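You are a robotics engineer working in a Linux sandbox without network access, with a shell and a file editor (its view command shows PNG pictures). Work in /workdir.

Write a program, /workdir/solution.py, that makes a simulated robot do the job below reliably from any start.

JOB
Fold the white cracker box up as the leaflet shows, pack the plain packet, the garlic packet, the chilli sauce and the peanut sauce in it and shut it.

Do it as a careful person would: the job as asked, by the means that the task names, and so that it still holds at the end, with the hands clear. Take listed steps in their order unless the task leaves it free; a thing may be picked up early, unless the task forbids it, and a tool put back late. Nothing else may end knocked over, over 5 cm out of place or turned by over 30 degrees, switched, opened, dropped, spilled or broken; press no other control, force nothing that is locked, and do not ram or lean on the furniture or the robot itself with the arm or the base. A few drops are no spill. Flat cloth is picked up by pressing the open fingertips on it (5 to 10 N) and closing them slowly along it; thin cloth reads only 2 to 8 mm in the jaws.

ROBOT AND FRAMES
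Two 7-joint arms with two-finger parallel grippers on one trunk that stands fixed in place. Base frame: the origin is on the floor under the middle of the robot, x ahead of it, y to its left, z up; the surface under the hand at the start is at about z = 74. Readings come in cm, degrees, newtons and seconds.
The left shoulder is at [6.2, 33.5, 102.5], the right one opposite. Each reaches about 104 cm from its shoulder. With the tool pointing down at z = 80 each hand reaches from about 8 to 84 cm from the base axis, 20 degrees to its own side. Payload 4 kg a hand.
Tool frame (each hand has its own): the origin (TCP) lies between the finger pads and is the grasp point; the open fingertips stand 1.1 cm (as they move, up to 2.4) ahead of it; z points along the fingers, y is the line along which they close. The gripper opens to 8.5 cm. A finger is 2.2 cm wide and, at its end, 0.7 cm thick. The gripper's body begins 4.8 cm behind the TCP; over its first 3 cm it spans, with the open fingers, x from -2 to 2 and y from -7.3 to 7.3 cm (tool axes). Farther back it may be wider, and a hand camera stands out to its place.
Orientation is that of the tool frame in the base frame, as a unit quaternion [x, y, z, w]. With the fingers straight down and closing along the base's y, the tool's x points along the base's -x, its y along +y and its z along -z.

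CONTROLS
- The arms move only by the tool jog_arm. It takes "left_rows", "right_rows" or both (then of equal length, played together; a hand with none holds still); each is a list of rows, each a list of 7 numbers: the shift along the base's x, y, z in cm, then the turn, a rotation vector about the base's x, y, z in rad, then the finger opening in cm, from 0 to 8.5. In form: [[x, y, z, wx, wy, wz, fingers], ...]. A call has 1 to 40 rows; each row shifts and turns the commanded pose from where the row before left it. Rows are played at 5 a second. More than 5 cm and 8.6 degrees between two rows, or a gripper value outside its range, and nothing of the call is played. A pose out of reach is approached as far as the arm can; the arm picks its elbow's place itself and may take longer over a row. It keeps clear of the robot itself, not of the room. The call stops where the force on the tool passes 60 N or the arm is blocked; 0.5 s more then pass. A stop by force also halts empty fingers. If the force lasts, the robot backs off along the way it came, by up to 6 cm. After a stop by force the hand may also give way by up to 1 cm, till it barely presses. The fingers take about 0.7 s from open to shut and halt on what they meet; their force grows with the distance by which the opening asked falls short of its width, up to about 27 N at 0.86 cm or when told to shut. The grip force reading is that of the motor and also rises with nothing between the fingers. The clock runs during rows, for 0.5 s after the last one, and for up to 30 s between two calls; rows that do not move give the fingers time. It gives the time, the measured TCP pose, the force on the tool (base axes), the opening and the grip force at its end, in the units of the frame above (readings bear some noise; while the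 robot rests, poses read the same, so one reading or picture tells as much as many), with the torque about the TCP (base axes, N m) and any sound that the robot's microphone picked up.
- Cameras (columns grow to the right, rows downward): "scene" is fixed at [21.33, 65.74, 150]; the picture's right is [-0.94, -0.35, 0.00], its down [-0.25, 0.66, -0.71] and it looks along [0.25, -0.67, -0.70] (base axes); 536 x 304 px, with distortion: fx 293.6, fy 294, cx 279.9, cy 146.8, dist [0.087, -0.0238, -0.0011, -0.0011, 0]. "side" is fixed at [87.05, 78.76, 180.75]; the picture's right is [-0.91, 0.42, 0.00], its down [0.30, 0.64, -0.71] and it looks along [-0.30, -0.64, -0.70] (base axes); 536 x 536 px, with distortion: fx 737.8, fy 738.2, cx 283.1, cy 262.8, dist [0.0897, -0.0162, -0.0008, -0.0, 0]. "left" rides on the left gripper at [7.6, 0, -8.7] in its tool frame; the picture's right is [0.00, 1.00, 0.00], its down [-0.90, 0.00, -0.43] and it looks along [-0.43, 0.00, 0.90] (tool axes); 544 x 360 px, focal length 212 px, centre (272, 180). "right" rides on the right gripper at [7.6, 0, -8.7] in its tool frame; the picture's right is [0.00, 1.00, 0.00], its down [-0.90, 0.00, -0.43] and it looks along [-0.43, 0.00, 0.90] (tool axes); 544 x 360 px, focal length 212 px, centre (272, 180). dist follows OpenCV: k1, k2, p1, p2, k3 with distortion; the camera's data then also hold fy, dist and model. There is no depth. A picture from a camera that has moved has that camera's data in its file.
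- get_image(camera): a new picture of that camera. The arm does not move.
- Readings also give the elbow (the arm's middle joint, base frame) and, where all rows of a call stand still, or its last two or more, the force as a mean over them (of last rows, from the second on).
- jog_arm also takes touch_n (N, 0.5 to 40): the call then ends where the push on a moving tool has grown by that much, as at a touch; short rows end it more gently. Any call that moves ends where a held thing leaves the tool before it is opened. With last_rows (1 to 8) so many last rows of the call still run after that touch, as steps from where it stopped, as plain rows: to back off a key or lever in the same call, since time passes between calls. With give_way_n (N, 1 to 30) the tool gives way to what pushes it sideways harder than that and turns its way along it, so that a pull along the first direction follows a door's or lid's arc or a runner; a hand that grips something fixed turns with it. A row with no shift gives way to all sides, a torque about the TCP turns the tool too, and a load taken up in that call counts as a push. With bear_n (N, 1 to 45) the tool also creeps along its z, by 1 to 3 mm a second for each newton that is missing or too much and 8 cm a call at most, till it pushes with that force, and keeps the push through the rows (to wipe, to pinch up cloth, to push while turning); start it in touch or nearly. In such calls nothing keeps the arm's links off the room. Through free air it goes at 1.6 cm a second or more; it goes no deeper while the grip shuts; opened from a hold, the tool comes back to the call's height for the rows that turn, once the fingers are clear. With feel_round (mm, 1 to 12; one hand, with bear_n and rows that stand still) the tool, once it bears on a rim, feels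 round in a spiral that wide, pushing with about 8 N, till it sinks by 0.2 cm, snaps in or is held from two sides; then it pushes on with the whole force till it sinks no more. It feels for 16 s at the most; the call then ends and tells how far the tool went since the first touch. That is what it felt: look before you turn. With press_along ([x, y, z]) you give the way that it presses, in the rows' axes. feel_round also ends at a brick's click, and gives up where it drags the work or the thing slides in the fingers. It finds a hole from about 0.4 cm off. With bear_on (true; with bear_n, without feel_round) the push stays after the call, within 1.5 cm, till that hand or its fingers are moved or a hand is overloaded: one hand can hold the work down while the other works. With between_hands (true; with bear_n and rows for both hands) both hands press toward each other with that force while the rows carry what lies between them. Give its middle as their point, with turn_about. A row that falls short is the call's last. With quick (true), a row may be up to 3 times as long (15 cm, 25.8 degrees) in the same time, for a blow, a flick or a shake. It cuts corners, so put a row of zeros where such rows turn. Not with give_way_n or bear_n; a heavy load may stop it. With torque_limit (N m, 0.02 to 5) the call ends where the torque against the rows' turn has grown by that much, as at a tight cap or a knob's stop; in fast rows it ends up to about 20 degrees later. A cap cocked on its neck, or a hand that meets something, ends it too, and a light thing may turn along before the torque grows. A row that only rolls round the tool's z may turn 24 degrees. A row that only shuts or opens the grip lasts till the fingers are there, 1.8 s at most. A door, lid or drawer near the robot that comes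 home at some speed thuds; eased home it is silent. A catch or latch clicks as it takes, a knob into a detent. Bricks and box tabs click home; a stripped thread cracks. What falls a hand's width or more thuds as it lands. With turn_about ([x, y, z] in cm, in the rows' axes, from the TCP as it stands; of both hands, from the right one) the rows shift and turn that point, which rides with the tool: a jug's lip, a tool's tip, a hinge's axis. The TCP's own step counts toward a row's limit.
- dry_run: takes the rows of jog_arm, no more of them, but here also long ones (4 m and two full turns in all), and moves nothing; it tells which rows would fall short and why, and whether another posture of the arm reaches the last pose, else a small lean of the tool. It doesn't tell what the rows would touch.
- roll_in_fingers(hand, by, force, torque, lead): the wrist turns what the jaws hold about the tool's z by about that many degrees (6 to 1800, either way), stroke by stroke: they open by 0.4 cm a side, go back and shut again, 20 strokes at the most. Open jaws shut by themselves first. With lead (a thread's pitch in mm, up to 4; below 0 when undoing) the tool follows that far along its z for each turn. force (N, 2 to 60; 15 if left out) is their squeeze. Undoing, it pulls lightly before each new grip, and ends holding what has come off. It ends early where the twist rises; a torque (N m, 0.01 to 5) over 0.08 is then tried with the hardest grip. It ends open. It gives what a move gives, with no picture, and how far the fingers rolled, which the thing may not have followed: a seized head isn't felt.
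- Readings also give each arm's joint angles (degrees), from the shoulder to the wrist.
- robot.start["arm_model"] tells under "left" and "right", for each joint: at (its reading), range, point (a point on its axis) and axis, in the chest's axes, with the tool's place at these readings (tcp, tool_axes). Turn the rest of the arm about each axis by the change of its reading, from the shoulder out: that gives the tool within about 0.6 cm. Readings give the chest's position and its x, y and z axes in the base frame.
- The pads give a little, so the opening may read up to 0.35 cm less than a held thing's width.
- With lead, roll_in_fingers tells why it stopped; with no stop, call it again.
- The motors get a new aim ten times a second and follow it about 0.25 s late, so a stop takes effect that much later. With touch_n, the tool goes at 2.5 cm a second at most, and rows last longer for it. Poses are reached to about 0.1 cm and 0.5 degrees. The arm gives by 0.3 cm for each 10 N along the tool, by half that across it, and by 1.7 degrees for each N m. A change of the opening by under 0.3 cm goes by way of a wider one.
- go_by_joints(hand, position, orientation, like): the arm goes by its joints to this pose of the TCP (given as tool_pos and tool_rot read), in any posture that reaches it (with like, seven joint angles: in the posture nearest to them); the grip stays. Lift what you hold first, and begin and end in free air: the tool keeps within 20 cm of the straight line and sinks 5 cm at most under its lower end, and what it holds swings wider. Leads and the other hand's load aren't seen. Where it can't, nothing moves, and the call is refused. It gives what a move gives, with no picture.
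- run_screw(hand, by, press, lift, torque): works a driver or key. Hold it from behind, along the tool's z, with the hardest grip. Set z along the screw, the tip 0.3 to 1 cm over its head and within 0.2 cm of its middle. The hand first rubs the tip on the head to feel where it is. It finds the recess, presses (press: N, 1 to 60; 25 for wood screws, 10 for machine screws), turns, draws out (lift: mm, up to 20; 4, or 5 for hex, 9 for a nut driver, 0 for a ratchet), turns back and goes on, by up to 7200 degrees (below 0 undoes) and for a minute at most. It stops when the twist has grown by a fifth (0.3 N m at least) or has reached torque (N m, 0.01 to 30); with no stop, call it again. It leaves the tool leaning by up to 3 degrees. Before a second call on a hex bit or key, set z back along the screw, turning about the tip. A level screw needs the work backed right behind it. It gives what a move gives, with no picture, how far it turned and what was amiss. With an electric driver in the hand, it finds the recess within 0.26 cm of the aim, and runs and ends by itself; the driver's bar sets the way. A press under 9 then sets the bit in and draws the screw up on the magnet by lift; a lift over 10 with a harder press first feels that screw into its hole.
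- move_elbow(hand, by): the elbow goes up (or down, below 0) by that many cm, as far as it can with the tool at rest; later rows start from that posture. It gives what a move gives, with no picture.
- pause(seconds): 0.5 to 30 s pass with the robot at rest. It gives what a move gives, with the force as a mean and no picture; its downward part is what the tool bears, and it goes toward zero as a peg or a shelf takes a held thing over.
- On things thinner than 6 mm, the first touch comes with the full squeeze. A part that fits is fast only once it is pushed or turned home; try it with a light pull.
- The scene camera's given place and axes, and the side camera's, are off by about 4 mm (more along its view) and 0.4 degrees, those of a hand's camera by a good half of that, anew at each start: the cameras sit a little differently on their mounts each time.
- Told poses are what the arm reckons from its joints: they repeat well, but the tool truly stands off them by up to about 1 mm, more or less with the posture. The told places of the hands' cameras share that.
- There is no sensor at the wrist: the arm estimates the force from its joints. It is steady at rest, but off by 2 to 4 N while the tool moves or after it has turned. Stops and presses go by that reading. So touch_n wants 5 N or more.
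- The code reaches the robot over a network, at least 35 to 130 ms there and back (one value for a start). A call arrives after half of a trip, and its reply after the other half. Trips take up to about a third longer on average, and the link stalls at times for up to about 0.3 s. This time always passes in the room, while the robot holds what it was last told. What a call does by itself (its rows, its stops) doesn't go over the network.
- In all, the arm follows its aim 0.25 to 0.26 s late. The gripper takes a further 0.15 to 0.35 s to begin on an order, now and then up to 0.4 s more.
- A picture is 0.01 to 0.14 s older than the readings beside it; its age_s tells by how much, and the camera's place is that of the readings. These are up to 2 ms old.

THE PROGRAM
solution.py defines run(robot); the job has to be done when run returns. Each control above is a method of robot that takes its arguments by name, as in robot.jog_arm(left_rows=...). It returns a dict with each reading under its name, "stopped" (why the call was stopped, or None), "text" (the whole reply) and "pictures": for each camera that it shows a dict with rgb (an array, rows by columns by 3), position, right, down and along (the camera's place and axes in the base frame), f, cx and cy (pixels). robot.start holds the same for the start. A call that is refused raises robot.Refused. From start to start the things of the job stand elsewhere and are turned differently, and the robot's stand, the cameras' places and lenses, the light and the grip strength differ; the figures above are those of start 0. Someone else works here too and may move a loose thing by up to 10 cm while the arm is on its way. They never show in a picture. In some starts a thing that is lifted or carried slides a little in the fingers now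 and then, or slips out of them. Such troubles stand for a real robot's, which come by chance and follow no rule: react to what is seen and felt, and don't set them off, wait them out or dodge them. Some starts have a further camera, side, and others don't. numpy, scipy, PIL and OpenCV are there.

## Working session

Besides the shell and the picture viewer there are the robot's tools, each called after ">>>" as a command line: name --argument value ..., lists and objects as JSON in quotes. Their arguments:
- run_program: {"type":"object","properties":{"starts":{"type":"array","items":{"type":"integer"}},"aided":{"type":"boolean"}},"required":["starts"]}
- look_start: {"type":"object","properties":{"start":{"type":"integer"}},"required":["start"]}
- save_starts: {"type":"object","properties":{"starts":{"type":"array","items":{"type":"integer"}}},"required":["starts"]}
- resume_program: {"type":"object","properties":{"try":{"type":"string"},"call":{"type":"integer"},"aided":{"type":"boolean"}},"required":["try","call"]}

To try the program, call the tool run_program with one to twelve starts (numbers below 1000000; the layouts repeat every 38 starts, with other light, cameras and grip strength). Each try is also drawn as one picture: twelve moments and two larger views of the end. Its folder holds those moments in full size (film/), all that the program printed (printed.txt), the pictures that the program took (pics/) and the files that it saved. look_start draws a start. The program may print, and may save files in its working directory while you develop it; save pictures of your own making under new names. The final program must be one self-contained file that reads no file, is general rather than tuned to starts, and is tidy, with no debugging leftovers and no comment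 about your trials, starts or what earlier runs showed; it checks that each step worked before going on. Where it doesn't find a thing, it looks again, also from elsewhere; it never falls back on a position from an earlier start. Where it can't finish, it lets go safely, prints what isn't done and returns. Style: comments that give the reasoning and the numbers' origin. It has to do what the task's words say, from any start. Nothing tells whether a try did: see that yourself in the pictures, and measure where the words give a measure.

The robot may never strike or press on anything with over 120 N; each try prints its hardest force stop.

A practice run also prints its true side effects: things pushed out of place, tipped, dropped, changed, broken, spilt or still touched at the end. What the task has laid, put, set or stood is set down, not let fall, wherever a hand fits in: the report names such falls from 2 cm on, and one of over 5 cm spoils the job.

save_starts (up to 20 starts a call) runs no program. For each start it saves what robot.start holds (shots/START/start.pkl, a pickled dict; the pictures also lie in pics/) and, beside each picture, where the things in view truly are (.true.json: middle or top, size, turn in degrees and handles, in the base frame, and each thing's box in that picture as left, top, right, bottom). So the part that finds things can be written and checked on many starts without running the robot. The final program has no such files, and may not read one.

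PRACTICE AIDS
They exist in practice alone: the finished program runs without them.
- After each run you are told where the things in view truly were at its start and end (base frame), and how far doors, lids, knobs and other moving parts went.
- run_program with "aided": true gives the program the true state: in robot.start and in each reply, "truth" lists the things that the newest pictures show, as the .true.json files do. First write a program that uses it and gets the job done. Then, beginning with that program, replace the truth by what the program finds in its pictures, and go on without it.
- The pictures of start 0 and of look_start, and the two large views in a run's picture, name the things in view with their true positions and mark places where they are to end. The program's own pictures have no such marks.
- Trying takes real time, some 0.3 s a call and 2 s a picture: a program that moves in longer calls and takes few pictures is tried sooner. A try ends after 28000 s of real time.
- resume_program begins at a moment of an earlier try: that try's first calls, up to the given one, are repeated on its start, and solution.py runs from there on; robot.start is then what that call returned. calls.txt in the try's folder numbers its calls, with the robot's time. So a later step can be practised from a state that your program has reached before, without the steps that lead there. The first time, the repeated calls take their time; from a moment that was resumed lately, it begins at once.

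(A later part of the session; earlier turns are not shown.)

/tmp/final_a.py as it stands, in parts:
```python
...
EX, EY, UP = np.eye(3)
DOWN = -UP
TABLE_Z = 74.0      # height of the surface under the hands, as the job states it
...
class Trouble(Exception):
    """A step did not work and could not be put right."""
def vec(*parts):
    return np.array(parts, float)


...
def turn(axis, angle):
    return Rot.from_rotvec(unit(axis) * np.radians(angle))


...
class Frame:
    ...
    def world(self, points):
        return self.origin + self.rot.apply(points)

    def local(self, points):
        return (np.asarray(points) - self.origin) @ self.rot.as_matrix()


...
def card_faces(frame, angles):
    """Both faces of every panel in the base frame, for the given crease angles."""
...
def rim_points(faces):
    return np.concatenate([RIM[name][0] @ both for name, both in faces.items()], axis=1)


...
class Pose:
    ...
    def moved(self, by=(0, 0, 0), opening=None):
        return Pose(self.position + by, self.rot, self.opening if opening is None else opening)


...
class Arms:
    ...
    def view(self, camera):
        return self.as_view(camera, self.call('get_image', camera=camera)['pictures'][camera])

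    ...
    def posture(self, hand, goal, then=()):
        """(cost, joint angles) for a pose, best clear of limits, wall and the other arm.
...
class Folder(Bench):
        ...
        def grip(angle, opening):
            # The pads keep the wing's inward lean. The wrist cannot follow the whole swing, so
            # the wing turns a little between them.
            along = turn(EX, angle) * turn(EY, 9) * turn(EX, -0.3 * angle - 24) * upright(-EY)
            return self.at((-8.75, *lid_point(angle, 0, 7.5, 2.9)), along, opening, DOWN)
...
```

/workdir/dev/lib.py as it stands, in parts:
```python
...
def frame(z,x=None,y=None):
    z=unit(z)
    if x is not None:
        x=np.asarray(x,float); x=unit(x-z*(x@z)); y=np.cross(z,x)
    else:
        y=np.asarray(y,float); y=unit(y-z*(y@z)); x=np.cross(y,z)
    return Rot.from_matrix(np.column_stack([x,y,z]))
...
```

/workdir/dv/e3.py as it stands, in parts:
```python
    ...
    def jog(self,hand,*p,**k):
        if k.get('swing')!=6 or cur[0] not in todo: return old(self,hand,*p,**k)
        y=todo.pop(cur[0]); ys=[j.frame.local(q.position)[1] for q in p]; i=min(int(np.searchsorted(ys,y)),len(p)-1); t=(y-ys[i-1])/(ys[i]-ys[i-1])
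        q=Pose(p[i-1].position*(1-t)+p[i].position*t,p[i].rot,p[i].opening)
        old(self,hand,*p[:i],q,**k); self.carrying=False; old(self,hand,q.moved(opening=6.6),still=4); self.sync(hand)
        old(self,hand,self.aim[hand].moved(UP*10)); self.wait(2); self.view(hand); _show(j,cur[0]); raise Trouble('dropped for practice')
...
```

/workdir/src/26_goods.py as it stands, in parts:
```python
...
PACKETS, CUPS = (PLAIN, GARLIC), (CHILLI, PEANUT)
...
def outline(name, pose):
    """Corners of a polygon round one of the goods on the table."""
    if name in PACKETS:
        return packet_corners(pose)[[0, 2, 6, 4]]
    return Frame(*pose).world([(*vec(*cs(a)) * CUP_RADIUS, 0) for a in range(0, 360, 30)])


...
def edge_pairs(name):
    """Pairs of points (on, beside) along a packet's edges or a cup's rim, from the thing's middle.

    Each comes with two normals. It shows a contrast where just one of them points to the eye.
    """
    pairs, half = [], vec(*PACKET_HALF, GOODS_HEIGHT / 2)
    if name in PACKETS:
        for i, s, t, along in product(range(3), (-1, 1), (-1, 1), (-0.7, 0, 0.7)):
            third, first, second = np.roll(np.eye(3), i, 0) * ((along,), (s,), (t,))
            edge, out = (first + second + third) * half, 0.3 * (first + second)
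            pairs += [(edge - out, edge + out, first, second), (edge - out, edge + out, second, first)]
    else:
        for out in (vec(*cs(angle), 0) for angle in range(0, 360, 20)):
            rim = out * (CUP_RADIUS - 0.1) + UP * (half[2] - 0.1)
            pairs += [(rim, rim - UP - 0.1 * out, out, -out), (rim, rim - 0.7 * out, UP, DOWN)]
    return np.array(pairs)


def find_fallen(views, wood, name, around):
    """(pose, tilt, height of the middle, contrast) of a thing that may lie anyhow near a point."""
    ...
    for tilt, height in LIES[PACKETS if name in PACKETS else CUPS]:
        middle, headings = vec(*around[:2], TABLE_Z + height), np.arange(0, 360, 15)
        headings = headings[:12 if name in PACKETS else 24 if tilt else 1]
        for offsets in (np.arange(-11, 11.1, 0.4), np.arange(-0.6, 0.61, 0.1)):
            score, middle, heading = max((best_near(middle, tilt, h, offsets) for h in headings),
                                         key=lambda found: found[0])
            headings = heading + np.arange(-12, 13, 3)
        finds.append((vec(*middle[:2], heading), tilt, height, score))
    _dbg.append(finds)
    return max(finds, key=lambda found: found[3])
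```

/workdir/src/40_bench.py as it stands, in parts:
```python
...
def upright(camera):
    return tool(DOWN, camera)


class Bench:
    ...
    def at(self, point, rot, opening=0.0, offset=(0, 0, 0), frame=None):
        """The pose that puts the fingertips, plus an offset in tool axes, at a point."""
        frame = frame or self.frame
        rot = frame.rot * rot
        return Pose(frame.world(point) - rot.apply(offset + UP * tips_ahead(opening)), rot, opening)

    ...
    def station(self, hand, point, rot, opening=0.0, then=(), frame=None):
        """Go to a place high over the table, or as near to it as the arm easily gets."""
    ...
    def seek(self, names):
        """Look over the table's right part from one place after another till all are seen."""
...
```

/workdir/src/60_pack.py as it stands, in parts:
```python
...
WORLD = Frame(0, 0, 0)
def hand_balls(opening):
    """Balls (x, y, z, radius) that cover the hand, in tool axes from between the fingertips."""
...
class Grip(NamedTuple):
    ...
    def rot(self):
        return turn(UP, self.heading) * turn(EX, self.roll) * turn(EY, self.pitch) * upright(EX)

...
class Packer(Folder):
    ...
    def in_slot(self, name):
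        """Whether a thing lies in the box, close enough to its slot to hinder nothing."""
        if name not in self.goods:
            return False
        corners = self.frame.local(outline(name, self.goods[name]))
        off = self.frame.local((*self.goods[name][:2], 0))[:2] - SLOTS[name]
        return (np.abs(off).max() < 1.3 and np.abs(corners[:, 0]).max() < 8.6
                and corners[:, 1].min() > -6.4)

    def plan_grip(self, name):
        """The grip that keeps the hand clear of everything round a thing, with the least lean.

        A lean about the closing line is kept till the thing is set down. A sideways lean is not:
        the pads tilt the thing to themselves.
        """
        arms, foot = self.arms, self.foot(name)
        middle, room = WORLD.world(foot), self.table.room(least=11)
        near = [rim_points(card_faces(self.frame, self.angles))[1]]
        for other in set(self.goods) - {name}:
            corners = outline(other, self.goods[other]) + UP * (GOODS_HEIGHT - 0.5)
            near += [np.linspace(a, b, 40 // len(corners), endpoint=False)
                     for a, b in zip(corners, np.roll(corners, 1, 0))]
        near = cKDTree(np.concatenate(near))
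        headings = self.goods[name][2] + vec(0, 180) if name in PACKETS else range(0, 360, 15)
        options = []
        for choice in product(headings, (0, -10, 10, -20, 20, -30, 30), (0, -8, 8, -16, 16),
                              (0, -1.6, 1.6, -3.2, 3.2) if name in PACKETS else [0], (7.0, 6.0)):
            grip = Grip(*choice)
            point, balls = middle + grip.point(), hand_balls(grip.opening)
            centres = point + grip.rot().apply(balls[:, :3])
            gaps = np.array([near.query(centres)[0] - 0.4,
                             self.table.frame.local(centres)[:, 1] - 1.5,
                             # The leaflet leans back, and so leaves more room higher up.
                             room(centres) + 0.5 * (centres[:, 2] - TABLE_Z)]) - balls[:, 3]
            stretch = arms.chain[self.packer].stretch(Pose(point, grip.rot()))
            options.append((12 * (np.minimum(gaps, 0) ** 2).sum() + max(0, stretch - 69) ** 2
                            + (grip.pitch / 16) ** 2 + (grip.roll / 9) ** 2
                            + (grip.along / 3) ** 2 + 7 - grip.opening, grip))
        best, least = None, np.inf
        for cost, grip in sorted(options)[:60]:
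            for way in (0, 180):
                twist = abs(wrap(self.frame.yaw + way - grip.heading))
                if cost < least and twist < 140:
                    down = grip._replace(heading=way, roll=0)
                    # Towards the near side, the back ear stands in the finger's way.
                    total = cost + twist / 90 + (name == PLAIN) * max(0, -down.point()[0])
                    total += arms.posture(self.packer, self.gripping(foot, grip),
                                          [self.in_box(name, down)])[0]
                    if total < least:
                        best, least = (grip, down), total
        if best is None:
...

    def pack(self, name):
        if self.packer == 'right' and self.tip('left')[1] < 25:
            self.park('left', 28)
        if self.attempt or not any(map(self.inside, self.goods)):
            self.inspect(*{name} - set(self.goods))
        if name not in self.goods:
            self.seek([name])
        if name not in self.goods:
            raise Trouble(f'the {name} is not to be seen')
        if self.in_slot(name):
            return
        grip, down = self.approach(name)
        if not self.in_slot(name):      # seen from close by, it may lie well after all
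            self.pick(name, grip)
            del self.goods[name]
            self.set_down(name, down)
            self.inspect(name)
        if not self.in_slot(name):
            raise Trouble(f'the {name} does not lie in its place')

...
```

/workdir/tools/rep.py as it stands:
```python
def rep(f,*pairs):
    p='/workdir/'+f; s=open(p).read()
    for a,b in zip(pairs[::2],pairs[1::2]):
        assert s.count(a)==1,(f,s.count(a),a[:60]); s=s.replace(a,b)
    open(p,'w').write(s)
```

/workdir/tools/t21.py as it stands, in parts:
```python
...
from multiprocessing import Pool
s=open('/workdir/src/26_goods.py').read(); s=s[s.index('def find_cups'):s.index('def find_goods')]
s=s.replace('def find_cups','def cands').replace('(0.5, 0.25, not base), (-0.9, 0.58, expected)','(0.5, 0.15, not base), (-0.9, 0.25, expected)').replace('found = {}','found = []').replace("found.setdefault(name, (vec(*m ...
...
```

```bash
cd /workdir; cat src/40_bench.py src/90_run.py; cat dv/e3.py dv/e4.py dv/dbg.py dv/zz.py
```

```text
# ---------------------------------------------------------------------------------------
# Working on the box.
# ---------------------------------------------------------------------------------------

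EASY_STRETCH = 68.0     # from the shoulder to the wrist's centre, of the 73 that an arm has
MOST_GIVE = 3.1         # an arm that is held some 3.5 off its aim counts as blocked
STIFFNESS = vec(14, 14, 20)     # N per cm by which the arm gives, as measured against the table


def upright(camera):
    return tool(DOWN, camera)


class Bench:
    """The arms and what is known of the box, with the moves that all steps share.

    As a rule the right hand works at the box's front and packs, and the left one works at the
    lid. A `remote` box lies so far to the left that the right hand reaches only its nearest end.
    Then the left hand does most of the work, and turns the box to have it on its own side.
    """

    def __init__(self, robot):
        self.arms, self.table = Arms(robot), Table()
        self.frame, self.angles = None, {}
        self.springy = set()    # creases whose angles are measured anew at every look
        self.remote = False
        self.fore, self.aft, self.packer = 'right', 'left', 'right'
        self.holding = None
        self.attempt = 0        # how often the present step has failed
        self.goods = {}         # name: (x, y, heading) where it was last seen on the table

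    def at(self, point, rot, opening=0.0, offset=(0, 0, 0), frame=None):
        """The pose that puts the fingertips, plus an offset in tool axes, at a point."""
        frame = frame or self.frame
        rot = frame.rot * rot
        return Pose(frame.world(point) - rot.apply(offset + UP * tips_ahead(opening)), rot, opening)

    def side(self, hand):
        """The sign of y on which a hand stays."""
        return 1 if hand == self.aft else -1

    def leaning(self, hand, angle, point=None):
        """The hand leans back to its own side, camera first, and so leaves room for the other.
        To reach a far point it leans more, and towards its shoulder."""
        chain, own = self.arms.chain[hand], EY * self.side(hand)
        home = unit(self.frame.local(chain.shoulder) * (1, 1, 0))
        for share in np.linspace(0, 1, 6):
            c, s = cs(angle + 8 * share)
            rot = tool(-s * unit(own + share * (home - own)) - c * UP, own)
            if point is None or chain.stretch(self.at(point, rot)) < EASY_STRETCH + 1:
                break
        return rot

    def tip(self, hand):
        pose = self.arms.pose(hand)
        return self.frame.local(pose.position + pose.rot.apply(UP * tips_ahead(pose.opening)))

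    def press(self, hand, force, direction, *path, **options):
        self.arms.press(hand, force, self.frame.rot.apply(direction), *path, **options)

    def leave(self, hand, by, **options):
        self.arms.leave(hand, self.frame.rot.apply(by), **options)

    def station(self, hand, point, rot, opening=0.0, then=(), frame=None):
        """Go to a place high over the table, or as near to it as the arm easily gets."""
        arms, goal = self.arms, self.at(point, rot, opening, frame=frame)
        other, side = OTHER[hand], self.side(hand)
        y = self.frame.local(goal.position)[1]
        crowded = side * (y - self.tip(other)[1]) < 17
        stretched_across = self.remote and other == self.fore == 'right'
        if (crowded or stretched_across) and other != self.holding:
            self.park(other, 21 - side * y)
        inward = unit((arms.chain[hand].shoulder - goal.position) * (1, 1, 0))
        while arms.chain[hand].stretch(goal) > EASY_STRETCH:
            goal = goal.moved(inward)
        wrist = goal.position - goal.rot.apply(UP) * WRIST_LENGTH
        goal = goal.moved(arms.wall.rot.apply(EY) * max(0, 19 - arms.wall.local(wrist)[1]))
        arms.travel(hand, goal, then)

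    def park(self, hand, aside=0.0):
        """Move a hand out of the way: to its own side of the box, or back from a remote one."""
        arms, side, aim = self.arms, self.side(hand), self.arms.aim[hand]
        camera = aim.rot.apply(EX)
        if self.remote and hand == 'right':
            x, y, _ = arms.chain[hand].shoulder + 50 * arms.wall.rot.apply(unit((1, 0.2, 0)))
            if np.linalg.norm(aim.position[:2] - (x, y)) > 8:
                arms.travel(hand, Pose((x, y, TABLE_Z + 24), upright(camera), aim.opening))
        else:
            self.station(hand, (-3, side * max(aside, 18 + 2 * side), 22),
                         upright(self.frame.rot.inv().apply(camera)), aim.opening)

    def fit(self, view):
        """Update the box's pose from a view; search for it if it is not where it was."""
        # A short reach keeps the fit off a neighbouring edge, a long one follows a small shift.
        frame, angles, matched, seen = max(
            (fit_box([view], self.frame, self.angles, self.springy, reaches=reaches)
             for reaches in ((12, 6, 3, 3), (4, 3, 3))), key=lambda fit: fit[2])
        if matched < 0.6 * seen:
            start, _ = search_box(view, self.frame, self.angles, np.arange(-30, 31, 3.0), 13)
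            other = fit_box([view], start, self.angles, self.springy, reaches=(16, 10, 6, 3, 3))
            if other[2] > matched + 10 and other[2] * seen > 1.2 * matched * other[3]:
                frame, angles, matched, seen = other
        # The other hand and its shadow may hide much of the rim; 30 samples are 20 of its length.
        good = matched >= max(30, 0.35 * seen)
        if good:
            self.frame, self.angles = frame, angles
        return good

    def look(self, hand, *creases):
        """Find the box, from elsewhere if need be, and measure the creases just worked on."""
        home = self.arms.aim[hand]
        for shift in ((0, 0, 0), (-4, 4 * self.side(hand), 6), (-8, 0, 12)):
            if any(shift):
                self.arms.jog(hand, home.moved(self.frame.rot.apply(shift)))
            view = self.arms.view(hand)
            if self.fit(view):
                break
        else:
            raise Trouble('the box is not to be seen')
        for name in creases:
            self.angles[name] = crease_angle(view, self.frame, self.angles, self.table.wood(), name)
            self.springy.add(name)
        if creases:
            self.fit(view)
        return view

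    def survey(self):
        """Find the blank and the table, and set the hand cameras' mounts right."""
        arms = self.arms
        views = [arms.as_view(*item) for item in arms.robot.start['pictures'].items()]
        for _ in range(3):
            finds = [search_box(view, Frame(45, 0, 0), {}, np.arange(-90, 90, 3.0), 100)
                     for view in views]
            self.frame, score = max(finds, key=lambda found: found[1])
            if score > 0.45:
                break
            for hand in HANDS:
                arms.jog(hand, arms.aim[hand].moved((2, 5 * self.side(hand) + 3, 4)))
            views = [arms.view(camera) for camera in arms.robot.start['pictures']]
        else:
            raise Trouble('the blank is not to be seen')
        self.map_table(views)
        square = Frame(*self.frame.origin[:2], self.table.frame.yaw)
        # Leaning by 30 gains about 15 of reach over the easy 68.
        self.remote = arms.chain['right'].stretch(self.at((0, 0, 0), upright(EX))) > 82
        if self.remote:
            self.packer = 'left'
        else:
            # The right hand starts close to the wall, where a change of posture would swing it.
            self.station('left', (-3, 22, 30), upright(-EX), 8.5, frame=square)
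            arms.jog('right', Pose((42, -20, TABLE_Z + 30), arms.aim['right'].rot, 8.5))
        # Seen with the camera on two different sides, a mount's error and the blank's pose
        # can be told apart.
        views = []
        from_afar = [self.leaning('right', 30, (0, 0, 0))]
        for hand, y, rots in (('left', 8, map(upright, (-EY, -EX))),
                              ('right', -3, from_afar if self.remote else map(upright, (-EY, EX)))):
            for rot in rots:
                self.station(hand, (-1, y, 29), rot, 8.5, frame=square)
                views.append(arms.view(hand))
            if hand == 'left':
                self.map_table(views)
                lid = self.table.frame.local(self.frame.world(EY * FLAP_Y))
                self.station(hand, (19, lid[1], 29), upright(-EX), 8.5, frame=self.table.frame)
                racks = arms.view(hand)
        if not self.fit(views[-1]):
            self.look('right')
        # Were the blank moved meanwhile, the earlier views would not show it at its place.
        same = [view for view in views + [racks]
                if np.abs(fit_box([view], self.frame, {})[0].pose - self.frame.pose).max() < 1.2]
        self.frame = fit_box(same, self.frame, {}, calibrate=True)[0]
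        self.table.add(racks, self.frame, over_racks=True)
        self.map_table(views[2:] + [arms.view('scene')])
        self.map_table(self.seek(PACKETS + CUPS))

    def map_table(self, views):
        for view in views:
            self.table.add(view, self.frame)
        self.table.find_borders(self.frame)
        self.arms.wall = self.table.frame

    def goods_in(self, view, around, span, base=0.0):
        return find_goods(view, self.table.colour[view.hand], around, span, base)

    def seek(self, names):
        """Look over the table's right part from one place after another till all are seen."""
        hand, views, missing = self.packer, [], set(names)
        # The camera looks 25 back at the fingers; with these leaning ahead it sees farther out.
        for x, y, lean in ((22, 22, 10), (38, 22, 24), (14, 22, 0), (34, 42, 24), (16, 50, 10)):
            self.station(hand, (x, y, 29), turn(-EY, lean) * upright(EX), 8.5,
                         frame=self.table.frame)
            views.append(self.arms.view(hand))
            found = self.goods_in(views[-1], self.arms.pose(hand).position, 34)
            self.goods.update((name, found[name]) for name in missing & set(found))
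            missing -= set(found)
            if not missing:
                break
        return views

    def hold(self, hand, x, y, against=(0, 0, 0)):
        """Pin the card with one fingertip and look with the other hand.

        Friction is about 0.3 on either face, so it takes 42 N, braced against the push, to bear
        the 21 N that lift an edge.
        """
        side = self.side(hand)
        for _ in range(3):
            rot = self.leaning(hand, 30, (x, y, 1))
            self.release()
            if np.linalg.norm(self.tip(hand) - (x, y, 3)) > 5:
                self.station(hand, (x - 1, y + 9 * side, 18), rot,
                             then=[self.at((x, y, 1), rot)])
                self.look(hand)
            self.pin(hand, 42 * DOWN + 9.5 * np.asarray(against),
                     self.at((x, y + 2 * side, 5.5), rot), self.at((x, y, 1.25), rot))
            self.look(OTHER[hand])
            if np.linalg.norm(self.tip(hand) - (x, y, 0.85)) < 2:
                return
        raise Trouble('the box does not stay under the holding finger')

    def pin(self, hand, push, *path):
        """Go down a path that ends 0.4 above the card, and lean on it by the arm's own spring.
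        Unlike a regulated push, that also holds sideways."""
        arms, push = self.arms, self.frame.rot.apply(push)
        arms.jog(hand, *path, still=2)
        self.holding, idle = hand, arms.force(hand)
        shift = 0.4 * DOWN + 0.6 * push / STIFFNESS
        for _ in range(5):
            arms.jog(hand, arms.aim[hand].moved(shift), step=0.4, still=2)
            borne = idle - arms.force(hand)
            # A stretched arm is so soft that it has to make do with a share of the force.
            spare = MOST_GIVE - np.linalg.norm(arms.pose(hand).position - arms.aim[hand].position)
            share = min(1, (borne[2] - spare * STIFFNESS[2]) / push[2])
            lack = share * push - borne
            shift = lack / STIFFNESS
            if np.linalg.norm(lack) < 2.5:
                break
        if abs(lack[2]) > 8 or share < 0.5:
            raise Trouble('the box could not be held down')

    def release(self):
        if self.holding:
            self.arms.jog(self.holding, self.arms.aim[self.holding].moved(UP * 5))
            self.holding = None

    def back_off(self):
        """After a mishap: set down what is carried, let go and lift both hands clear."""
        arms = self.arms
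        for hand in sorted(HANDS, key=lambda hand: hand == self.holding):
            try:
                if hand == self.holding:
                    self.release()
                arms.sync(hand)
                if hand == self.packer and arms.carrying and arms.holds(hand):
                    arms.jog(hand, arms.aim[hand].moved(DOWN * (self.tip(hand)[2] - 1)),
                             step=0.5, touch_n=6)
                arms.carrying = False
                if arms.holds(hand):
                    arms.jog(hand, arms.aim[hand].moved(
                        opening=min(8.5, arms.pose(hand).opening + 1.2)), still=3)
                rise = 16 - self.tip(hand)[2]
                if rise > 0:
                    back = arms.aim[hand].moved(arms.aim[hand].rot.apply(DOWN) * min(rise, 4))
                    arms.jog(hand, back, back.moved(UP * max(0, rise - 4)))
                arms.sync(hand)
            except Trouble:
                pass    # the other hand is still to be freed
        self.holding = None

    def best_place(self, spots, reaches, borne, heading, from_wall=0.0):
        """The pose for the box, at about a heading, that leaves room at the spots (x, y, room)
        where fingers will go, has the wrists' places (hand, x, y) neither too far from the
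        shoulder nor too near, and keeps the points `borne` (x, y) on the table."""
        room = self.table.room([outline(*item) for item in self.goods.items()])
        table = self.table.frame
        rim = self.frame.local(rim_points(card_faces(self.frame, self.angles))[0, ::3])
        spots, (hands, *targets) = np.array(spots, float), zip(*reaches)
        shoulders = np.array([self.arms.chain[hand].shoulder[:2] for hand in hands])
        shifts = np.stack(np.meshgrid(*[np.arange(-16, 16.1)] * 2), -1).reshape(-1, 1, 2)

        def places(points, yaw, share=1.0):
            rot = turn(UP, self.frame.yaw + share * (yaw - self.frame.yaw)).as_matrix()[:2, :2]
            return self.frame.origin[:2] + share * shifts + points[:, :2] @ rot.T

        def on_table(points):
            return (points - table.origin[:2]) @ table.rot.as_matrix()[:2, :2]

        def lack(have, want):
            return (np.clip(want - have, 0, None) ** 2).sum(1)
        best, least = None, np.inf
        for yaw in [self.frame.yaw, *(heading + np.arange(-20, 21, 4))]:
            support = on_table(places(np.array(borne), yaw))[..., 0]
            shares = np.linspace(0, 1, max(4, int(abs(yaw - self.frame.yaw) / 12)))[1:]
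            reach = np.linalg.norm(places(np.array(targets).T, yaw) - shoulders, axis=2)
            cost = (sum(lack(room(places(rim, yaw, share)).min(1)[:, None], 1.0) * 20
                        for share in shares)
                    + 2 * lack(room(places(spots, yaw)), spots[:, 2]) + 2 * lack(support, 1.5)
                    + lack(-reach, -64) / 15 + 5 * lack(-reach, -70)
                    + lack(reach, 33) / 10 + 5 * lack(reach, 28)
                    + lack(on_table(places(np.zeros((1, 2)), yaw))[..., 1], from_wall) / 10
                    + ((yaw - heading) / 10) ** 2 + np.linalg.norm(shifts[:, 0], axis=1) / 10)
            if yaw == self.frame.yaw:
                cost[len(cost) // 2] -= 1.5     # staying saves a grip
            if cost.min() < least:
                best = Frame(*(self.frame.origin[:2] + shifts[cost.argmin(), 0]), yaw)
                least = cost.min()
        return best

    def drag(self, hand, spot, camera, goal):
        """Slide the box to a pose by one of its walls, or as near to it as it comes."""
        arms, rot = self.arms, upright(camera)
        lookout = vec(spot[0] / 2, spot[1] / 2, 22)
        for _ in range(3):
            if (np.abs(goal.pose - self.frame.pose) < (1.5, 1.5, 3)).all():
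                return
            self.release()
            self.park(OTHER[hand])
            self.station(hand, lookout, rot, then=[self.at(spot, rot, frame=f)
                                                   for f in (self.frame, goal)])
            self.look(hand)
            arms.jog(hand, self.at(spot + UP * 6, rot, 3.5), self.at(spot, rot, 3.5))
            arms.jog(hand, self.at(spot, rot), still=3)
            way = [Frame(*pose) for pose in np.linspace(self.frame.pose, goal.pose, 6)[1:]]
            try:
                arms.jog(hand, *(self.at(spot + UP * 0.1, rot, frame=f) for f in way),
                         step=1.2, swing=3)
            except Trouble:
                pass    # the look below tells how far the box came
            self.frame = goal
            arms.jog(hand, arms.aim[hand].moved(opening=3.5), still=3)
            arms.jog(hand, arms.aim[hand].moved(UP * 7), self.at(lookout, rot))
            self.look(hand)


def steps(job):
    """(what it does, the method, its arguments), in the order of the leaflet and the job."""
    return [('find the blank', job.survey),
            ('fold the first side up', job.fold_side, True),
            ('slide the blank within reach', job.place_for_walls),
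            ('fold the second side up', job.fold_side, False),
            ('fold the near back ear in', job.fold_ear, 'back', NEAR),
            ('fold the far back ear in', job.fold_ear, 'back', FAR),
            ('bring the front within reach', job.place_for_front),
            ('fold the near front ear in', job.fold_ear, 'front', NEAR),
            ('fold the far front ear in', job.fold_ear, 'front', FAR),
            ('raise the front wall', job.raise_front),
            ('roll the front wall over and lock it', job.lock_front),
            ('make room for the lid', job.place_for_lid),
            ('fold the far wing up', job.fold_wing, FAR),
            ('fold the near wing up', job.fold_wing, NEAR),
            ('fold the flap up', job.fold_flap),
            ('bring the box within reach', job.place_for_packing),
            ('raise the back wall and the lid', job.raise_lid),
            *((f'pack the {name}', job.pack, name) for name in SLOTS),
            ('check the goods', job.check_goods),
            ('shut the lid', job.shut)]


def perform(job, todo):
    """Each step checks itself; one that fails is begun anew from a fresh look."""
    for index, (what, method, *arguments) in enumerate(todo):
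        for job.attempt in range(ATTEMPTS):
            try:
                method(*arguments)
                break
            # A picture that shows nothing of use leaves a fit without data, hence the others.
            except (Trouble, ValueError, LookupError, cv2.error) as trouble:
                print(f'Could not {what}: {trouble}.')
                job.back_off()
        else:
            print('Not done:', '; '.join(step[0] for step in todo[index:]) + '.')
            return
    print('The box is folded, packed and shut.')


def run(robot):
    job = Packer(robot)
    perform(job, steps(job))
def _show(j,n):
    t=_D['T'].get(n); print('  STATE',n,'tilt',t.get('tilt',0),'yaw',t['yaw'],'local',_f(j.frame.local(np.array(t['centre']))))
def _drops(j,todo):
    """todo: name -> y in the box's frame at which the fingers open"""
    old=Arms.jog; cur=[None]; oc=Packer.carry
    def carry(self,n,d): cur[0]=n; return oc(self,n,d)
    Packer.carry=carry
    def jog(self,hand,*p,**k):
        if k.get('swing')!=6 or cur[0] not in todo: return old(self,hand,*p,**k)
        y=todo.pop(cur[0]); ys=[j.frame.local(q.position)[1] for q in p]; i=min(int(np.searchsorted(ys,y)),len(p)-1); t=(y-ys[i-1])/(ys[i]-ys[i-1])
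        q=Pose(p[i-1].position*(1-t)+p[i].position*t,p[i].rot,p[i].opening)
        old(self,hand,*p[:i],q,**k); self.carrying=False; old(self,hand,q.moved(opening=6.6),still=4); self.sync(hand)
        old(self,hand,self.aim[hand].moved(UP*10)); self.wait(2); self.view(hand); _show(j,cur[0]); raise Trouble('dropped for practice')
    Arms.jog=jog
def _views(j,n):
    c=np.array(_D['T'][n]['centre'])*(1,1,0)
    for d,cam in (((-2,-4),EX),((-2,5),EX),((0,0),-EY)):
        j.station('right',c+vec(*d,18),upright(cam),8.5,frame=WORLD); j.arms.view('right')
def run(robot):
    _arms(robot); j,st=_resume(robot,'093_start1391',16,22)
    _drops(j,{CHILLI:-6.9,PEANUT:-8.9,GARLIC:-6.2})
    for n in (GARLIC,CHILLI,PEANUT):
        try: j.pack(n)
        except Trouble as e: print(e); j.back_off(); _views(j,n)
    for n in (CHILLI,PEANUT,GARLIC): _show(j,n)
import re as _re, pickle as _pk, builtins as _bi, time as _time
np.set_printoptions(precision=2, suppress=True, linewidth=200)
_LOG=open('log.txt','w')
def print(*a): _LOG.write(' '.join(map(str,a))+'\n'); _LOG.flush()
SHORT={'left side':'LS','right side':'RS','left front ear':'LFE','right front ear':'RFE','left back ear':'LBE','right back ear':'RBE','front wall':'FW','wall top':'WT','inner wall':'IW','back wall':'BW','lid':'LID','left lid wing':'LW','right lid wing':'RW','lid flap':'FL'}
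MINE={('side',-1):'LS',('side',1):'RS',('front ear',-1):'LFE',('front ear',1):'RFE',('back ear',-1):'LBE',('back ear',1):'RBE','front':'FW','top':'WT','inner':'IW','back':'BW','lid':'LID',('wing',-1):'LW',('wing',1):'RW','flap':'FL'}
_D=dict(T={},new={},seen={},n=0,job=None,depth=0)
_call=Arms.call
def _take(r):
    if r.get('truth'):
        tr=r['truth']; tr=tr['things'] if isinstance(tr,dict) else tr
        _D['new']={t['name'].replace('white cracker box ',''):t for t in tr}; _D['T'].update(_D['new'])
def _dcall(self,name,**a):
    try: r=_call(self,name,**a)
    except Trouble as e: print('  REFUSED',name,str(e)[:250]); raise
    _D['n']+=1
    for l in r.get('text','').split('\n'):
        if l and not _re.match(r'(left|right)_|chest|time|(left|right) joints allow|taken|stops so far',l): print('  TEXT',_D['n'],l[:110],*[_f(self.force(h),0) for h in HANDS if 'stop' in l])
    _take(r)
    if name=='get_image':
        c=a['camera']; p=r['pictures'][c]; j=_D['job']
        _pk.dump(dict(cam=c,pic=p,truth=_D['new'],T=_D['T'],opening=self.state.get(c+'_opening'),mount=self.mount.get(c),joints={h:self.state[h+'_joint angles'] for h in HANDS},frame=j and j.frame and j.frame.pose,angles=j and j.angles,springy=j and j.springy),open('v%03d_%s.pkl'%(_D['n'],c),'wb'))
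    return r
Arms.call=_dcall
def _truepose(T=None):
    T=T or _D['new']; b=T.get('white cracker box')
    if not b: return None
    p={k:np.array(v['pivot'][:2]) for k,v in T.items() if 'pivot' in v}; yaw=b['yaw']
    for a,c,o in(('left side','right side',0),('front wall','back wall',90)):
        if a in p and c in p: d=p[c]-p[a]; yaw=np.clip(np.degrees(np.arctan2(d[1],d[0]))-o,b['yaw']-.5,b['yaw']+.5); break
    return vec(*b['centre'][:2],yaw)
def _changes():
    t=_D['new']; out=[]
    for k,v in SHORT.items():
        if k in t and abs(t[k]['now']-_D['seen'].get(k,0))>2.5: _D['seen'][k]=t[k]['now']; out.append(f"{v}={t[k]['now']:.0f}")
    return ' '.join(out)
_f=lambda v,n=1:','.join(f'{x:.{n}f}' for x in v)
def _err(j):
    p=_truepose()
    return '' if p is None or j.frame is None else 'e(%s)'%_f(j.frame.pose-p)
def _trace(cls,name,show):
    old=getattr(cls,name)
    def new(self,*a,**k):
        _D['job']=self
        try: r=old(self,*a,**k)
        except Trouble as e: raise
        s=show(self,r,*a,**k)
        if s is not None: print(f"{_D['n']} {name}",s,_changes())
        return r
    setattr(cls,name,new)
_fit=fit_box
def fit_box(*a,**k): r=_fit(*a,**k); _D['fit']=r[2:]; return r
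def _hand(j,h): return f"{h[0]}({_f(j.tip(h))}) F({_f(j.frame.rot.inv().apply(j.arms.force(h)),0)})"
_trace(Bench,'look',lambda j,r,h,*c: f"{h[0]} {_err(j)} {_D['fit'][0]}/{_D['fit'][1]} "+' '.join(f"{MINE[n]}~{j.angles[n]:.0f}" for n in c))
_trace(Bench,'survey',lambda j,r: f"t={j.arms.state['time']:.0f} {_f(j.frame.pose)} {_err(j)} table {_f(j.table.frame.pose)} goods {len(j.goods)}")
_trace(Bench,'best_place',lambda j,r,*a,**k: f"{_f(j.frame.pose,0)} -> {_f(r.pose,0)}")
_trace(Bench,'pin',lambda j,r,h,*a: _hand(j,h))
_ea=ear_angle
def ear_angle(*a): r=_ea(*a); print('  ear~',r); return r
for _n in 'lift_edge lift_front fold_over tip_front catch_front roll_front seat_front'.split(): _trace(Folder,_n,lambda j,r,*a,**k:_err(j))
def _save(j,tag):
    _pk.dump(dict(frame=j.frame.pose,angles=j.angles,springy=j.springy,holding=j.holding,roles=(j.remote,j.fore,j.aft,j.packer),goods=j.goods,wall=0,table=dict(vars(j.table),frame=j.table.frame.pose),mount=j.arms.mount,aim={h:(p.position,p.rot.as_quat(),p.opening) for h,p in j.arms.aim.items()},model=j.arms.robot.start['arm_model'],n=_D['n']),open(f's_{tag}.pkl','wb'))
def _load(cls,robot,path):
    S=_pk.load(open('/workdir/runs/'+path,'rb')); robot.start['arm_model']=S['model']; j=cls(robot); _D['job']=j; _D['n']=S['n']
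    j.frame=Frame(*S['frame']); j.angles=S['angles']; j.springy=S['springy']; j.holding=S['holding']; j.remote,j.fore,j.aft,j.packer=S.get('roles',(False,'right','left','right')); vars(j.table).update(S['table']); j.arms.mount=S['mount']; j.arms.wall=j.table.frame=Frame(*j.table.frame); j.goods=S['goods']
    j.arms.aim={h:Pose(p,Rot.from_quat(q),g) for h,(p,q,g) in S['aim'].items()}; return j
def _arms(robot): _take(robot.start)
def _gerr(j,n):
    t=_D['new'].get(n)
    if not t or n not in j.goods: return f'{n[:2]}?'
    g=j.goods[n]; tp=_truepose(_D['T']); L=Frame(*tp).local(np.array(t['centre']))
    return f"{n[:2]} err({_f(g[:2]-t['centre'][:2])}"+(f",{wrap(g[2]-t['yaw'],180):.0f}" if n in PACKETS else '')+f") true in box({_f(L)}"+(f",{wrap(t['yaw']-tp[2],180):.0f}" if n in PACKETS else '')+")"
_trace(Packer,'notice',lambda j,r,n: f"{_gerr(j,n)}")
_trace(Packer,'plan_grip',lambda j,r,n: f"{n} {_f(r[0])} way {r[1][0]}")
_trace(Packer,'pick',lambda j,r,n,g: f"g={j.arms.pose(j.packer).opening:.2f} {j.arms.state[j.packer+'_grip_force']:.0f}N")
_trace(Packer,'carry',lambda j,r,n,d: f"g={j.arms.pose(j.packer).opening:.2f} {_gerr(j,n)[-28:]}")
_trace(Packer,'set_down',lambda j,r,n,d: f"{_err(j)}")

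_steps=steps
def steps(j):
    _D['job']=j
    def wrapped(i,m):
        def f(*a):
            try: m(*a)
            except Trouble: print(_D['n'],'FAIL',i,_err(j),_changes()); raise
            print(f"{_D['n']} == {i} {m.__name__ if m.__name__!='new' else 'survey'} t={j.arms.state['time']:.0f}",_err(j),_changes()); _save(j,i)
        return f
    return [(w,wrapped(i,m),*a) for i,(w,m,*a) in enumerate(_steps(j))]
def _resume(robot,run,i,upto=99):
    j=_load(Packer,robot,f'{run}/s_{i}.pkl'); return j,steps(j)[i+1:upto+1]
_run=run
def run(robot):
    import traceback
    try: _arms(robot); _run(robot)
    except Trouble as e: print('GAVE UP',str(e)[:100])
    except Exception: print('CRASH',traceback.format_exc()[-900:])
```

```bash
cd /workdir; cat src/24_table.py; cat tools/t23.py; cat tools/rep.py; cat dv/all.py; diff <(sed -n '/^class Packer/,$p' final_a.py) <(cat src/60_pack.py src/90_run.py | sed -n '/^class Packer/,$p')
```

```text
class Table:
    """What the views have shown of the table: free wood, its near edge and its right end."""

    def __init__(self):
        self.colour = {}    # camera: the wood's colour, taken from a ring round the blank
        self.free, self.card, self.clutter = np.zeros((3, *MAP_X.shape), bool)
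        self.frame = None   # at the corner where the near edge meets the wall, x along the wall
        self.likeness = []

    def add(self, view, frame, over_racks=False):
        seen, card = view.at(MAP), footprint(frame, {})
        known = np.isfinite(seen[..., 0])
        ring = seen[(grown(card, 5) > grown(card, 1.5)) & known]
        if len(ring) > (400 if view.camera in self.colour else 100):
            self.colour[view.camera] = np.median(ring, 0)
        self.card = grown(card, 1) > 0
        if view.camera in self.colour:
            off = cv2.blur(np.nan_to_num(seen - self.colour[view.camera]), (3, 3))
            known = (grown(1 - known.astype(np.uint8), 0.5) | grown(card, 1)) == 0
            # Shadows are warmer and darker. The floor is as warm as the table, but redder.
            wood = (np.abs(off - (0.1, 0, -0.2)) < (0.3, 0.04, 0.9)).all(2)
            self.free |= known & wood
            # Beyond the lid stand racks of thin posts, between which every cell shows wood in
            # some view. There one view from close above is enough to count a cell as taken.
            if over_racks:
                beyond = self.frame.local(MAP)[..., 1] > self.frame.local(frame.world(EY * 24))[1]
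                self.clutter = known & ~wood & beyond
            likeness = np.exp(-((off / (0.25, 0.04, 0.8)) ** 2).sum(2))
            self.likeness.append(np.where(known, likeness, np.nan))

    def find_borders(self, frame):
        """The two square lines at which the views agree best that the wood ends."""
        slopes = np.nansum([np.gradient(v) for v in self.likeness], axis=0)
        cells = MAP[..., :2] - frame.origin[:2]
        close = np.linalg.norm(cells, axis=2) < 70
        cells, slopes, free = cells[close], slopes[:, close].T, self.free[close]

        def border(normal, near, far, top=None):
            bins = np.arange(-far, -near, MAP_STEP)
            weights = slopes @ normal * (1 if top is None else top)
            rise = np.histogram(cells @ normal, bins, weights=weights)[0]
            rise = np.convolve(rise, (1, 2, 3, 3, 3, 2, 1), 'same') / 3
            if top is not None:     # a row of goods makes a line too, but has wood beyond it
                beyond = np.histogram(cells[top & free] @ normal + 3, bins)[0].cumsum()
                rise *= np.exp(-beyond * MAP_STEP ** 2 / 200)
            return rise.max(), bins[rise.argmax()] + MAP_STEP / 2
        best = 0
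        for heading in frame.yaw + np.arange(-40, 41):
            inward, leftward = vec(*cs(heading)), vec(*cs(heading + 90))
            first, edge = border(inward, 6, 32)
            second, end = border(leftward, 25, 65, cells @ inward > edge)
            if first + second > best:
                best = first + second
                self.frame = Frame(*(frame.origin[:2] + edge * inward + end * leftward), heading)

    def top(self):
        return self.frame.local(MAP)[..., 0] > 1.5

    def wood(self):
        return (self.free | self.card) & self.top()

    def room(self, outlines=(), least=2.0):
        """A function that gives the distance of points from whatever stands on the table
        and is at least so wide."""
        top = self.top()

        def without_specks(mask, size):
            return cv2.morphologyEx(mask.astype(np.uint8), cv2.MORPH_OPEN, np.ones((size, size)))
        # The racks' wooden feet reach about 3 beyond their posts.
        taken = without_specks(top & ~self.wood(), int(least / MAP_STEP))
        taken |= grown(without_specks(top & self.clutter, 2), 3)
        taken[self.card] = 0
        taken |= paint(outlines)
        field = (cv2.distanceTransform(1 - taken, cv2.DIST_L2, 5)
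                 - cv2.distanceTransform(taken, cv2.DIST_L2, 5)) * MAP_STEP

        def room(points):
            cells = np.round((points[..., :2] - MAP[0, 0, :2]) / MAP_STEP).astype(int)
            cells = cells.clip(0, np.array(field.shape) - 1)
            return field[cells[..., 0], cells[..., 1]]
        return room
from src import *
import src,time
src._dbg=_dbg=[]
def test(d,rs,names,w):
    vs=[mkview(r) for r in rs]; T=rs[-1]['T']
    for n in names:
        c=np.array(T[n]['centre']); t=time.time(); p,tilt,h,s=find_fallen(vs,w,n,c+(2.3,-3.1,0))
        print(d[:3],n[:6],'true tilt',T[n].get('tilt',0),'yaw',T[n]['yaw'],'z %.1f'%(c[2]-74),'| got',tilt,h,'err',p[:2]-c[:2],'head',p[2],' '.join('%.2f'%f[3] for f in _dbg[-1]),'%.0fs'%(time.time()-t))
if __name__=='__main__':
    w=pickle.load(open('/workdir/runs/093_start1391/s_16.pkl','rb'))['table']['colour']['right']
    test('096',dumps('096_start1391')[-3:],(CHILLI,GARLIC,PLAIN),w)
    test('097',dumps('097_start1391')[-3:],(CHILLI,PEANUT,GARLIC),w)
    D=dumps('095_start1391'); test('095',[D[i] for i in (4,5,10,11)],(PLAIN,CHILLI,PEANUT,GARLIC),w)
def rep(f,*pairs):
    p='/workdir/'+f; s=open(p).read()
    for a,b in zip(pairs[::2],pairs[1::2]):
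        assert s.count(a)==1,(f,s.count(a),a[:60]); s=s.replace(a,b)
    open(p,'w').write(s)
_run0=run
def run(robot):
    _run0(robot); j=_D['job']; j.arms.wait(20); print('wait',_D['new'].get('lid',{}).get('now'))
```

```bash
cd /workdir; ls runs | tail -20; for r in 095 096 097; do echo == $r; grep -h STATE runs/${r}_*/log.txt; done
```

```text
093_start1627
093_start1666
093_start1705
093_start1744
093_start1783
094_start1936
094_start1975
094_start2015
094_start2052
094_start2093
094_start2134
094_start2175
094_start2216
094_start2257
094_start2298
094_start2339
094_start2380
095_start1391
096_start1391
097_start1391
== 095
  STATE plain packet {'centre': [32.8, -13.6, 77.9], 'size': [10.0, 5.0, 3.4], 'yaw': -2.0, 'tilt': 30} local -15.2,-8.1,3.9
== 096
  STATE chilli sauce tilt 83 yaw 143.0 local 3.0,-10.1,2.2
  STATE garlic packet tilt 90 yaw -12.0 local -5.5,-13.7,2.5
  STATE chilli sauce tilt 83 yaw 145.0 local 2.9,-10.3,2.2
  STATE peanut sauce tilt 0 yaw -45.0 local 8.8,-28.4,1.7
  STATE garlic packet tilt 90 yaw -12.0 local -5.5,-13.7,2.5
== 097
  STATE garlic packet tilt 180 yaw 2.0 local -3.7,0.5,2.0
  STATE chilli sauce tilt 83 yaw 142.0 local 3.3,-5.5,2.5
  STATE peanut sauce tilt 83 yaw -11.0 local 6.1,-10.3,2.2
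  STATE chilli sauce tilt 83 yaw 142.0 local 3.3,-5.5,2.5
  STATE peanut sauce tilt 83 yaw -11.0 local 6.1,-10.3,2.2
  STATE garlic packet tilt 180 yaw 2.0 local -3.8,0.5,2.0
```

```bash
cd /workdir; grep -n -A12 "^def paint\|^def footprint\|^def card_faces" src/*.py | cut -d- -f3- | head -70; grep -n "SIDE_X\b.*=\|BACK_Y\b.*=" src/10_model.py
```

```text
src/10_model.py:52:def card_faces(frame, angles):
    """Both faces of every panel in the base frame, for the given crease angles."""
    moved, faces = {None: (frame.rot.as_matrix(), frame.origin)}, {}
    for name, (parent, crease, outward, outline) in PANELS.items():
        rot, shift = moved[parent]
        if angles.get(name):
            fold = turn(np.cross(outward, UP), angles[name]).as_matrix()
            pivot = crease + UP * CARD / 2
            rot, shift = rot @ fold, shift + rot @ (pivot - fold @ pivot)
        moved[name] = rot, shift
        flat = np.array([[(x, y, z) for x, y in outline] for z in (0.0, CARD)])
        faces[name] = flat @ rot.T + shift
    return faces

src/20_vision.py:73:def paint(polygons):
    """Mask on the map's grid of polygons given in the base frame."""
    mask = np.zeros(MAP_X.shape, np.uint8)
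    for polygon in polygons:
        cells = (polygon[:, :2] - MAP[0, 0, :2]) / MAP_STEP
        cv2.fillConvexPoly(mask, np.round(cells[:, ::-1] * 16).astype(np.int32), 1, shift=4)
    return mask


src/20_vision.py:82:def footprint(frame, angles):
    return paint(faces[1] for faces in card_faces(frame, angles).values())


def behind(eye, points, height=TABLE_Z):
    """Where the rays from the eye through the points meet a level plane."""
    return eye + (points - eye) * ((height - eye[2]) / (points - eye)[..., 2])[..., None]


def grown(mask, by):
    size = 2 * int(round(by / MAP_STEP)) + 1
    return cv2.dilate(mask, cv2.getStructuringElement(cv2.MORPH_ELLIPSE, (size, size)))

6:SIDE_X, SIDE_LEN = 9.65, 4.85
9:BACK_Y, LID_Y, FLAP_Y, FLAP_LEN = 8.17, 12.98, 28.23, 4.05
```

```bash
cd /workdir; rm -rf src_v5; cp -r src src_v5; cat > /tmp/p1.py <<'EOF'
import sys; sys.path.insert(0,'tools')
from rep import rep
rep('src/26_goods.py',
"""            pairs += [(edge - out, edge + out, first, second), (edge - out, edge + out, second, first)]
""","""            pairs += [(edge - out, edge + out, *normals)
                      for normals in ((first, second), (second, first))]
""",
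"    _dbg.append(finds)\n","")
rep('src/40_bench.py',
"""        self.goods = {}         # name: (x, y, heading) where it was last seen on the table
""","""        self.goods = {}         # name: (x, y, heading) where it was last seen on the table
        self.let_go = {}        # name: the point on the table over which it left the fingers
""")
rep('src/60_pack.py',
'''    def plan_grip(self, name):
        """The grip that keeps the hand clear of everything round a thing, with the least lean.

        A lean about the closing line is kept till the thing is set down. A sideways lean is not:
        the pads tilt the thing to themselves.
        """
        arms, foot = self.arms, self.foot(name)
        middle, room = WORLD.world(foot), self.table.room(least=11)
        near = [rim_points(card_faces(self.frame, self.angles))[1]]
''','''    def crowding(self, name):
        """A function that gives the cost of having the fingertips at a point: how deep the hand
        then reaches into anything but the thing named, and how far the arm is stretched."""
        room = self.table.room(least=11)
        near = [rim_points(card_faces(self.frame, self.angles))[1]]
''',
'''        near = cKDTree(np.concatenate(near))
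        headings =''','''        near = cKDTree(np.concatenate(near))

        def crowding(point, rot, opening):
            point, balls = WORLD.world(point), hand_balls(opening)
            centres = point + rot.apply(balls[:, :3])
            _, from_wall, height = self.table.frame.local(centres).T
            gaps = np.array([near.query(centres)[0] - 0.4, from_wall - 1.5, height,
                             # The leaflet leans back, and so leaves more room higher up.
                             room(centres) + 0.5 * height]) - balls[:, 3]
            stretch = self.arms.chain[self.packer].stretch(Pose(point, rot))
            return 12 * (np.minimum(gaps, 0) ** 2).sum() + max(0, stretch - 69) ** 2
        return crowding

    def plan_grip(self, name):
        """The grip that keeps the hand clear of everything round a thing, with the least lean.

        A lean about the closing line is kept till the thing is set down. A sideways lean is not:
        the pads tilt the thing to themselves.
        """
        arms, foot, crowding = self.arms, self.foot(name), self.crowding(name)
        headings =''',
'''            point, balls = middle + grip.point(), hand_balls(grip.opening)
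            centres = point + grip.rot().apply(balls[:, :3])
            gaps = np.array([near.query(centres)[0] - 0.4,
                             self.table.frame.local(centres)[:, 1] - 1.5,
                             # The leaflet leans back, and so leaves more room higher up.
                             room(centres) + 0.5 * (centres[:, 2] - TABLE_Z)]) - balls[:, 3]
            stretch = arms.chain[self.packer].stretch(Pose(point, grip.rot()))
            options.append((12 * (np.minimum(gaps, 0) ** 2).sum() + max(0, stretch - 69) ** 2
''','''            options.append((crowding(foot + grip.point(), grip.rot(), grip.opening)
''',
'''    def pack(self, name):
''','''    def free_spot(self, near):
        """A place on the table's right part with 10 of room round it, or as much as there is."""
        taken = [faces[1] for faces in card_faces(self.frame, self.angles).values()]
        room = self.table.room(taken + [outline(*item) for item in self.goods.items()], least=11)
        spots = self.table.frame.world(list(product(range(12, 33, 2), range(14, 45, 2), [0])))
        worth = np.minimum(room(spots), 10) - np.linalg.norm((spots - near)[:, :2], axis=1) / 20
        return WORLD.local(spots[worth.argmax()])

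    def plan_righting(self, name, pose, tilt, height):
        """The hand's poses for taking a tipped or leaning thing and for setting it on a free spot.

        A cup falls back on its foot from up to 50 off upright, a packet on its face from up to 56;
        at most 30 are left to that.
        """
        middle, crowding = vec(*pose[:2], height), self.crowding(name)
        spot, options = self.free_spot(middle) + UP * 2.6, []
        for way, pitch, opening in product((0, 180), range(-40, 41, 10), (7.5, 6.0)):
            heading = pose[2] + way + 90 * (name in CUPS)
            take = Grip(heading, pitch, 0, 0, opening).rot()
            axis = turn(UP, heading if name in PACKETS else pose[2]).apply(EX)
            point = middle + take.apply(UP) * 0.4
            cost = crowding(point, take, opening) + (pitch / 16) ** 2 + 7.5 - opening
            for left, spin in product((0, 15, 30) if tilt else [0], range(-120, 121, 30)):
                put = turn(UP, spin) * turn(axis, left - tilt) * take
                options.append((cost + crowding(spot, put, 6) + left / 15 + abs(spin) / 90,
                                self.at(point, take, opening, frame=WORLD),
                                self.at(spot, put, 4, frame=WORLD)))
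        options = sorted(options, key=lambda option: option[0])[:40]
        return min(options, key=lambda option: option[0] + self.arms.posture(
            self.packer, option[1], option[2:])[0])[1:]

    def set_right(self, name):
        """Find a thing where it has slipped out of the fingers. If it has come down on a wall of
        the box it lies tipped or leans, and is first set down on the table the right way up."""
        arms, hand, views = self.arms, self.packer, []
        self.goods.pop(name, None)
        for offset in ((-7, 0, 18), (0, -12, 21), (0, 12, 21), (5, 0, 18)):
            self.station(hand, self.let_go[name] + offset, upright(EX), 8.5, frame=WORLD)
            views.append(arms.view(hand))
        pose, tilt, height, contrast = find_fallen(views, self.table.colour[hand], name,
                                                   self.let_go[name])
        if contrast < 0.5:      # a true match has 0.65 or more
            return
        if not tilt and height < 2:
            self.goods[name] = pose
            return
        take, put = self.plan_righting(name, pose, tilt, height)
        self.station(hand, (*pose[:2], 18), take.rot, take.opening, [take, put], WORLD)
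        arms.jog(hand, take.moved(take.rot.apply(DOWN) * 7), still=2)
        if arms.jog(hand, take, step=0.5, touch_n=10):
            raise Trouble(f'a finger met something beside the {name}')
        arms.jog(hand, take.moved(opening=2.4), still=6)
        if arms.pose(hand).opening < 2.9:
            raise Trouble(f'the {name} is not between the fingers')
        take, put = arms.aim[hand], put.moved(opening=2.4)
        with self.handling(name):
            above = Pose(put.position + UP * 8, take.rot, 2.4)
            arms.jog(hand, take.moved(UP * 7), above, put.moved(UP * 4), step=2, swing=5)
            arms.jog(hand, put.moved(DOWN), step=0.5, touch_n=6)
            self.let_down(put.rot)
        self.seek([name])

    @contextmanager
    def handling(self, name):
        """While a thing is in the fingers it has no place; note where it leaves them."""
        self.goods.pop(name, None)
        self.arms.carrying = True
        try:
            yield
        finally:
            self.let_go[name] = vec(*self.arms.pose(self.packer).position[:2], 0)

    def pack(self, name):
''',
'''        if name not in self.goods:
            self.seek([name])
''','''        if self.attempt > 1 and name in self.let_go and not self.in_slot(name):
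            self.set_right(name)
        if name not in self.goods:
            self.seek([name])
''')
EOF
python3 /tmp/p1.py; grep -n "carrying" src/*.py
```

```text
src/30_arms.py:97:        self.carrying = False
src/30_arms.py:162:        if lost and not self.carrying:
src/40_bench.py:257:                if hand == self.packer and arms.carrying and arms.holds(hand):
src/40_bench.py:260:                arms.carrying = False
src/60_pack.py:167:        arms.carrying = True
src/60_pack.py:196:        arms.carrying = False
src/60_pack.py:285:        self.arms.carrying = True
```

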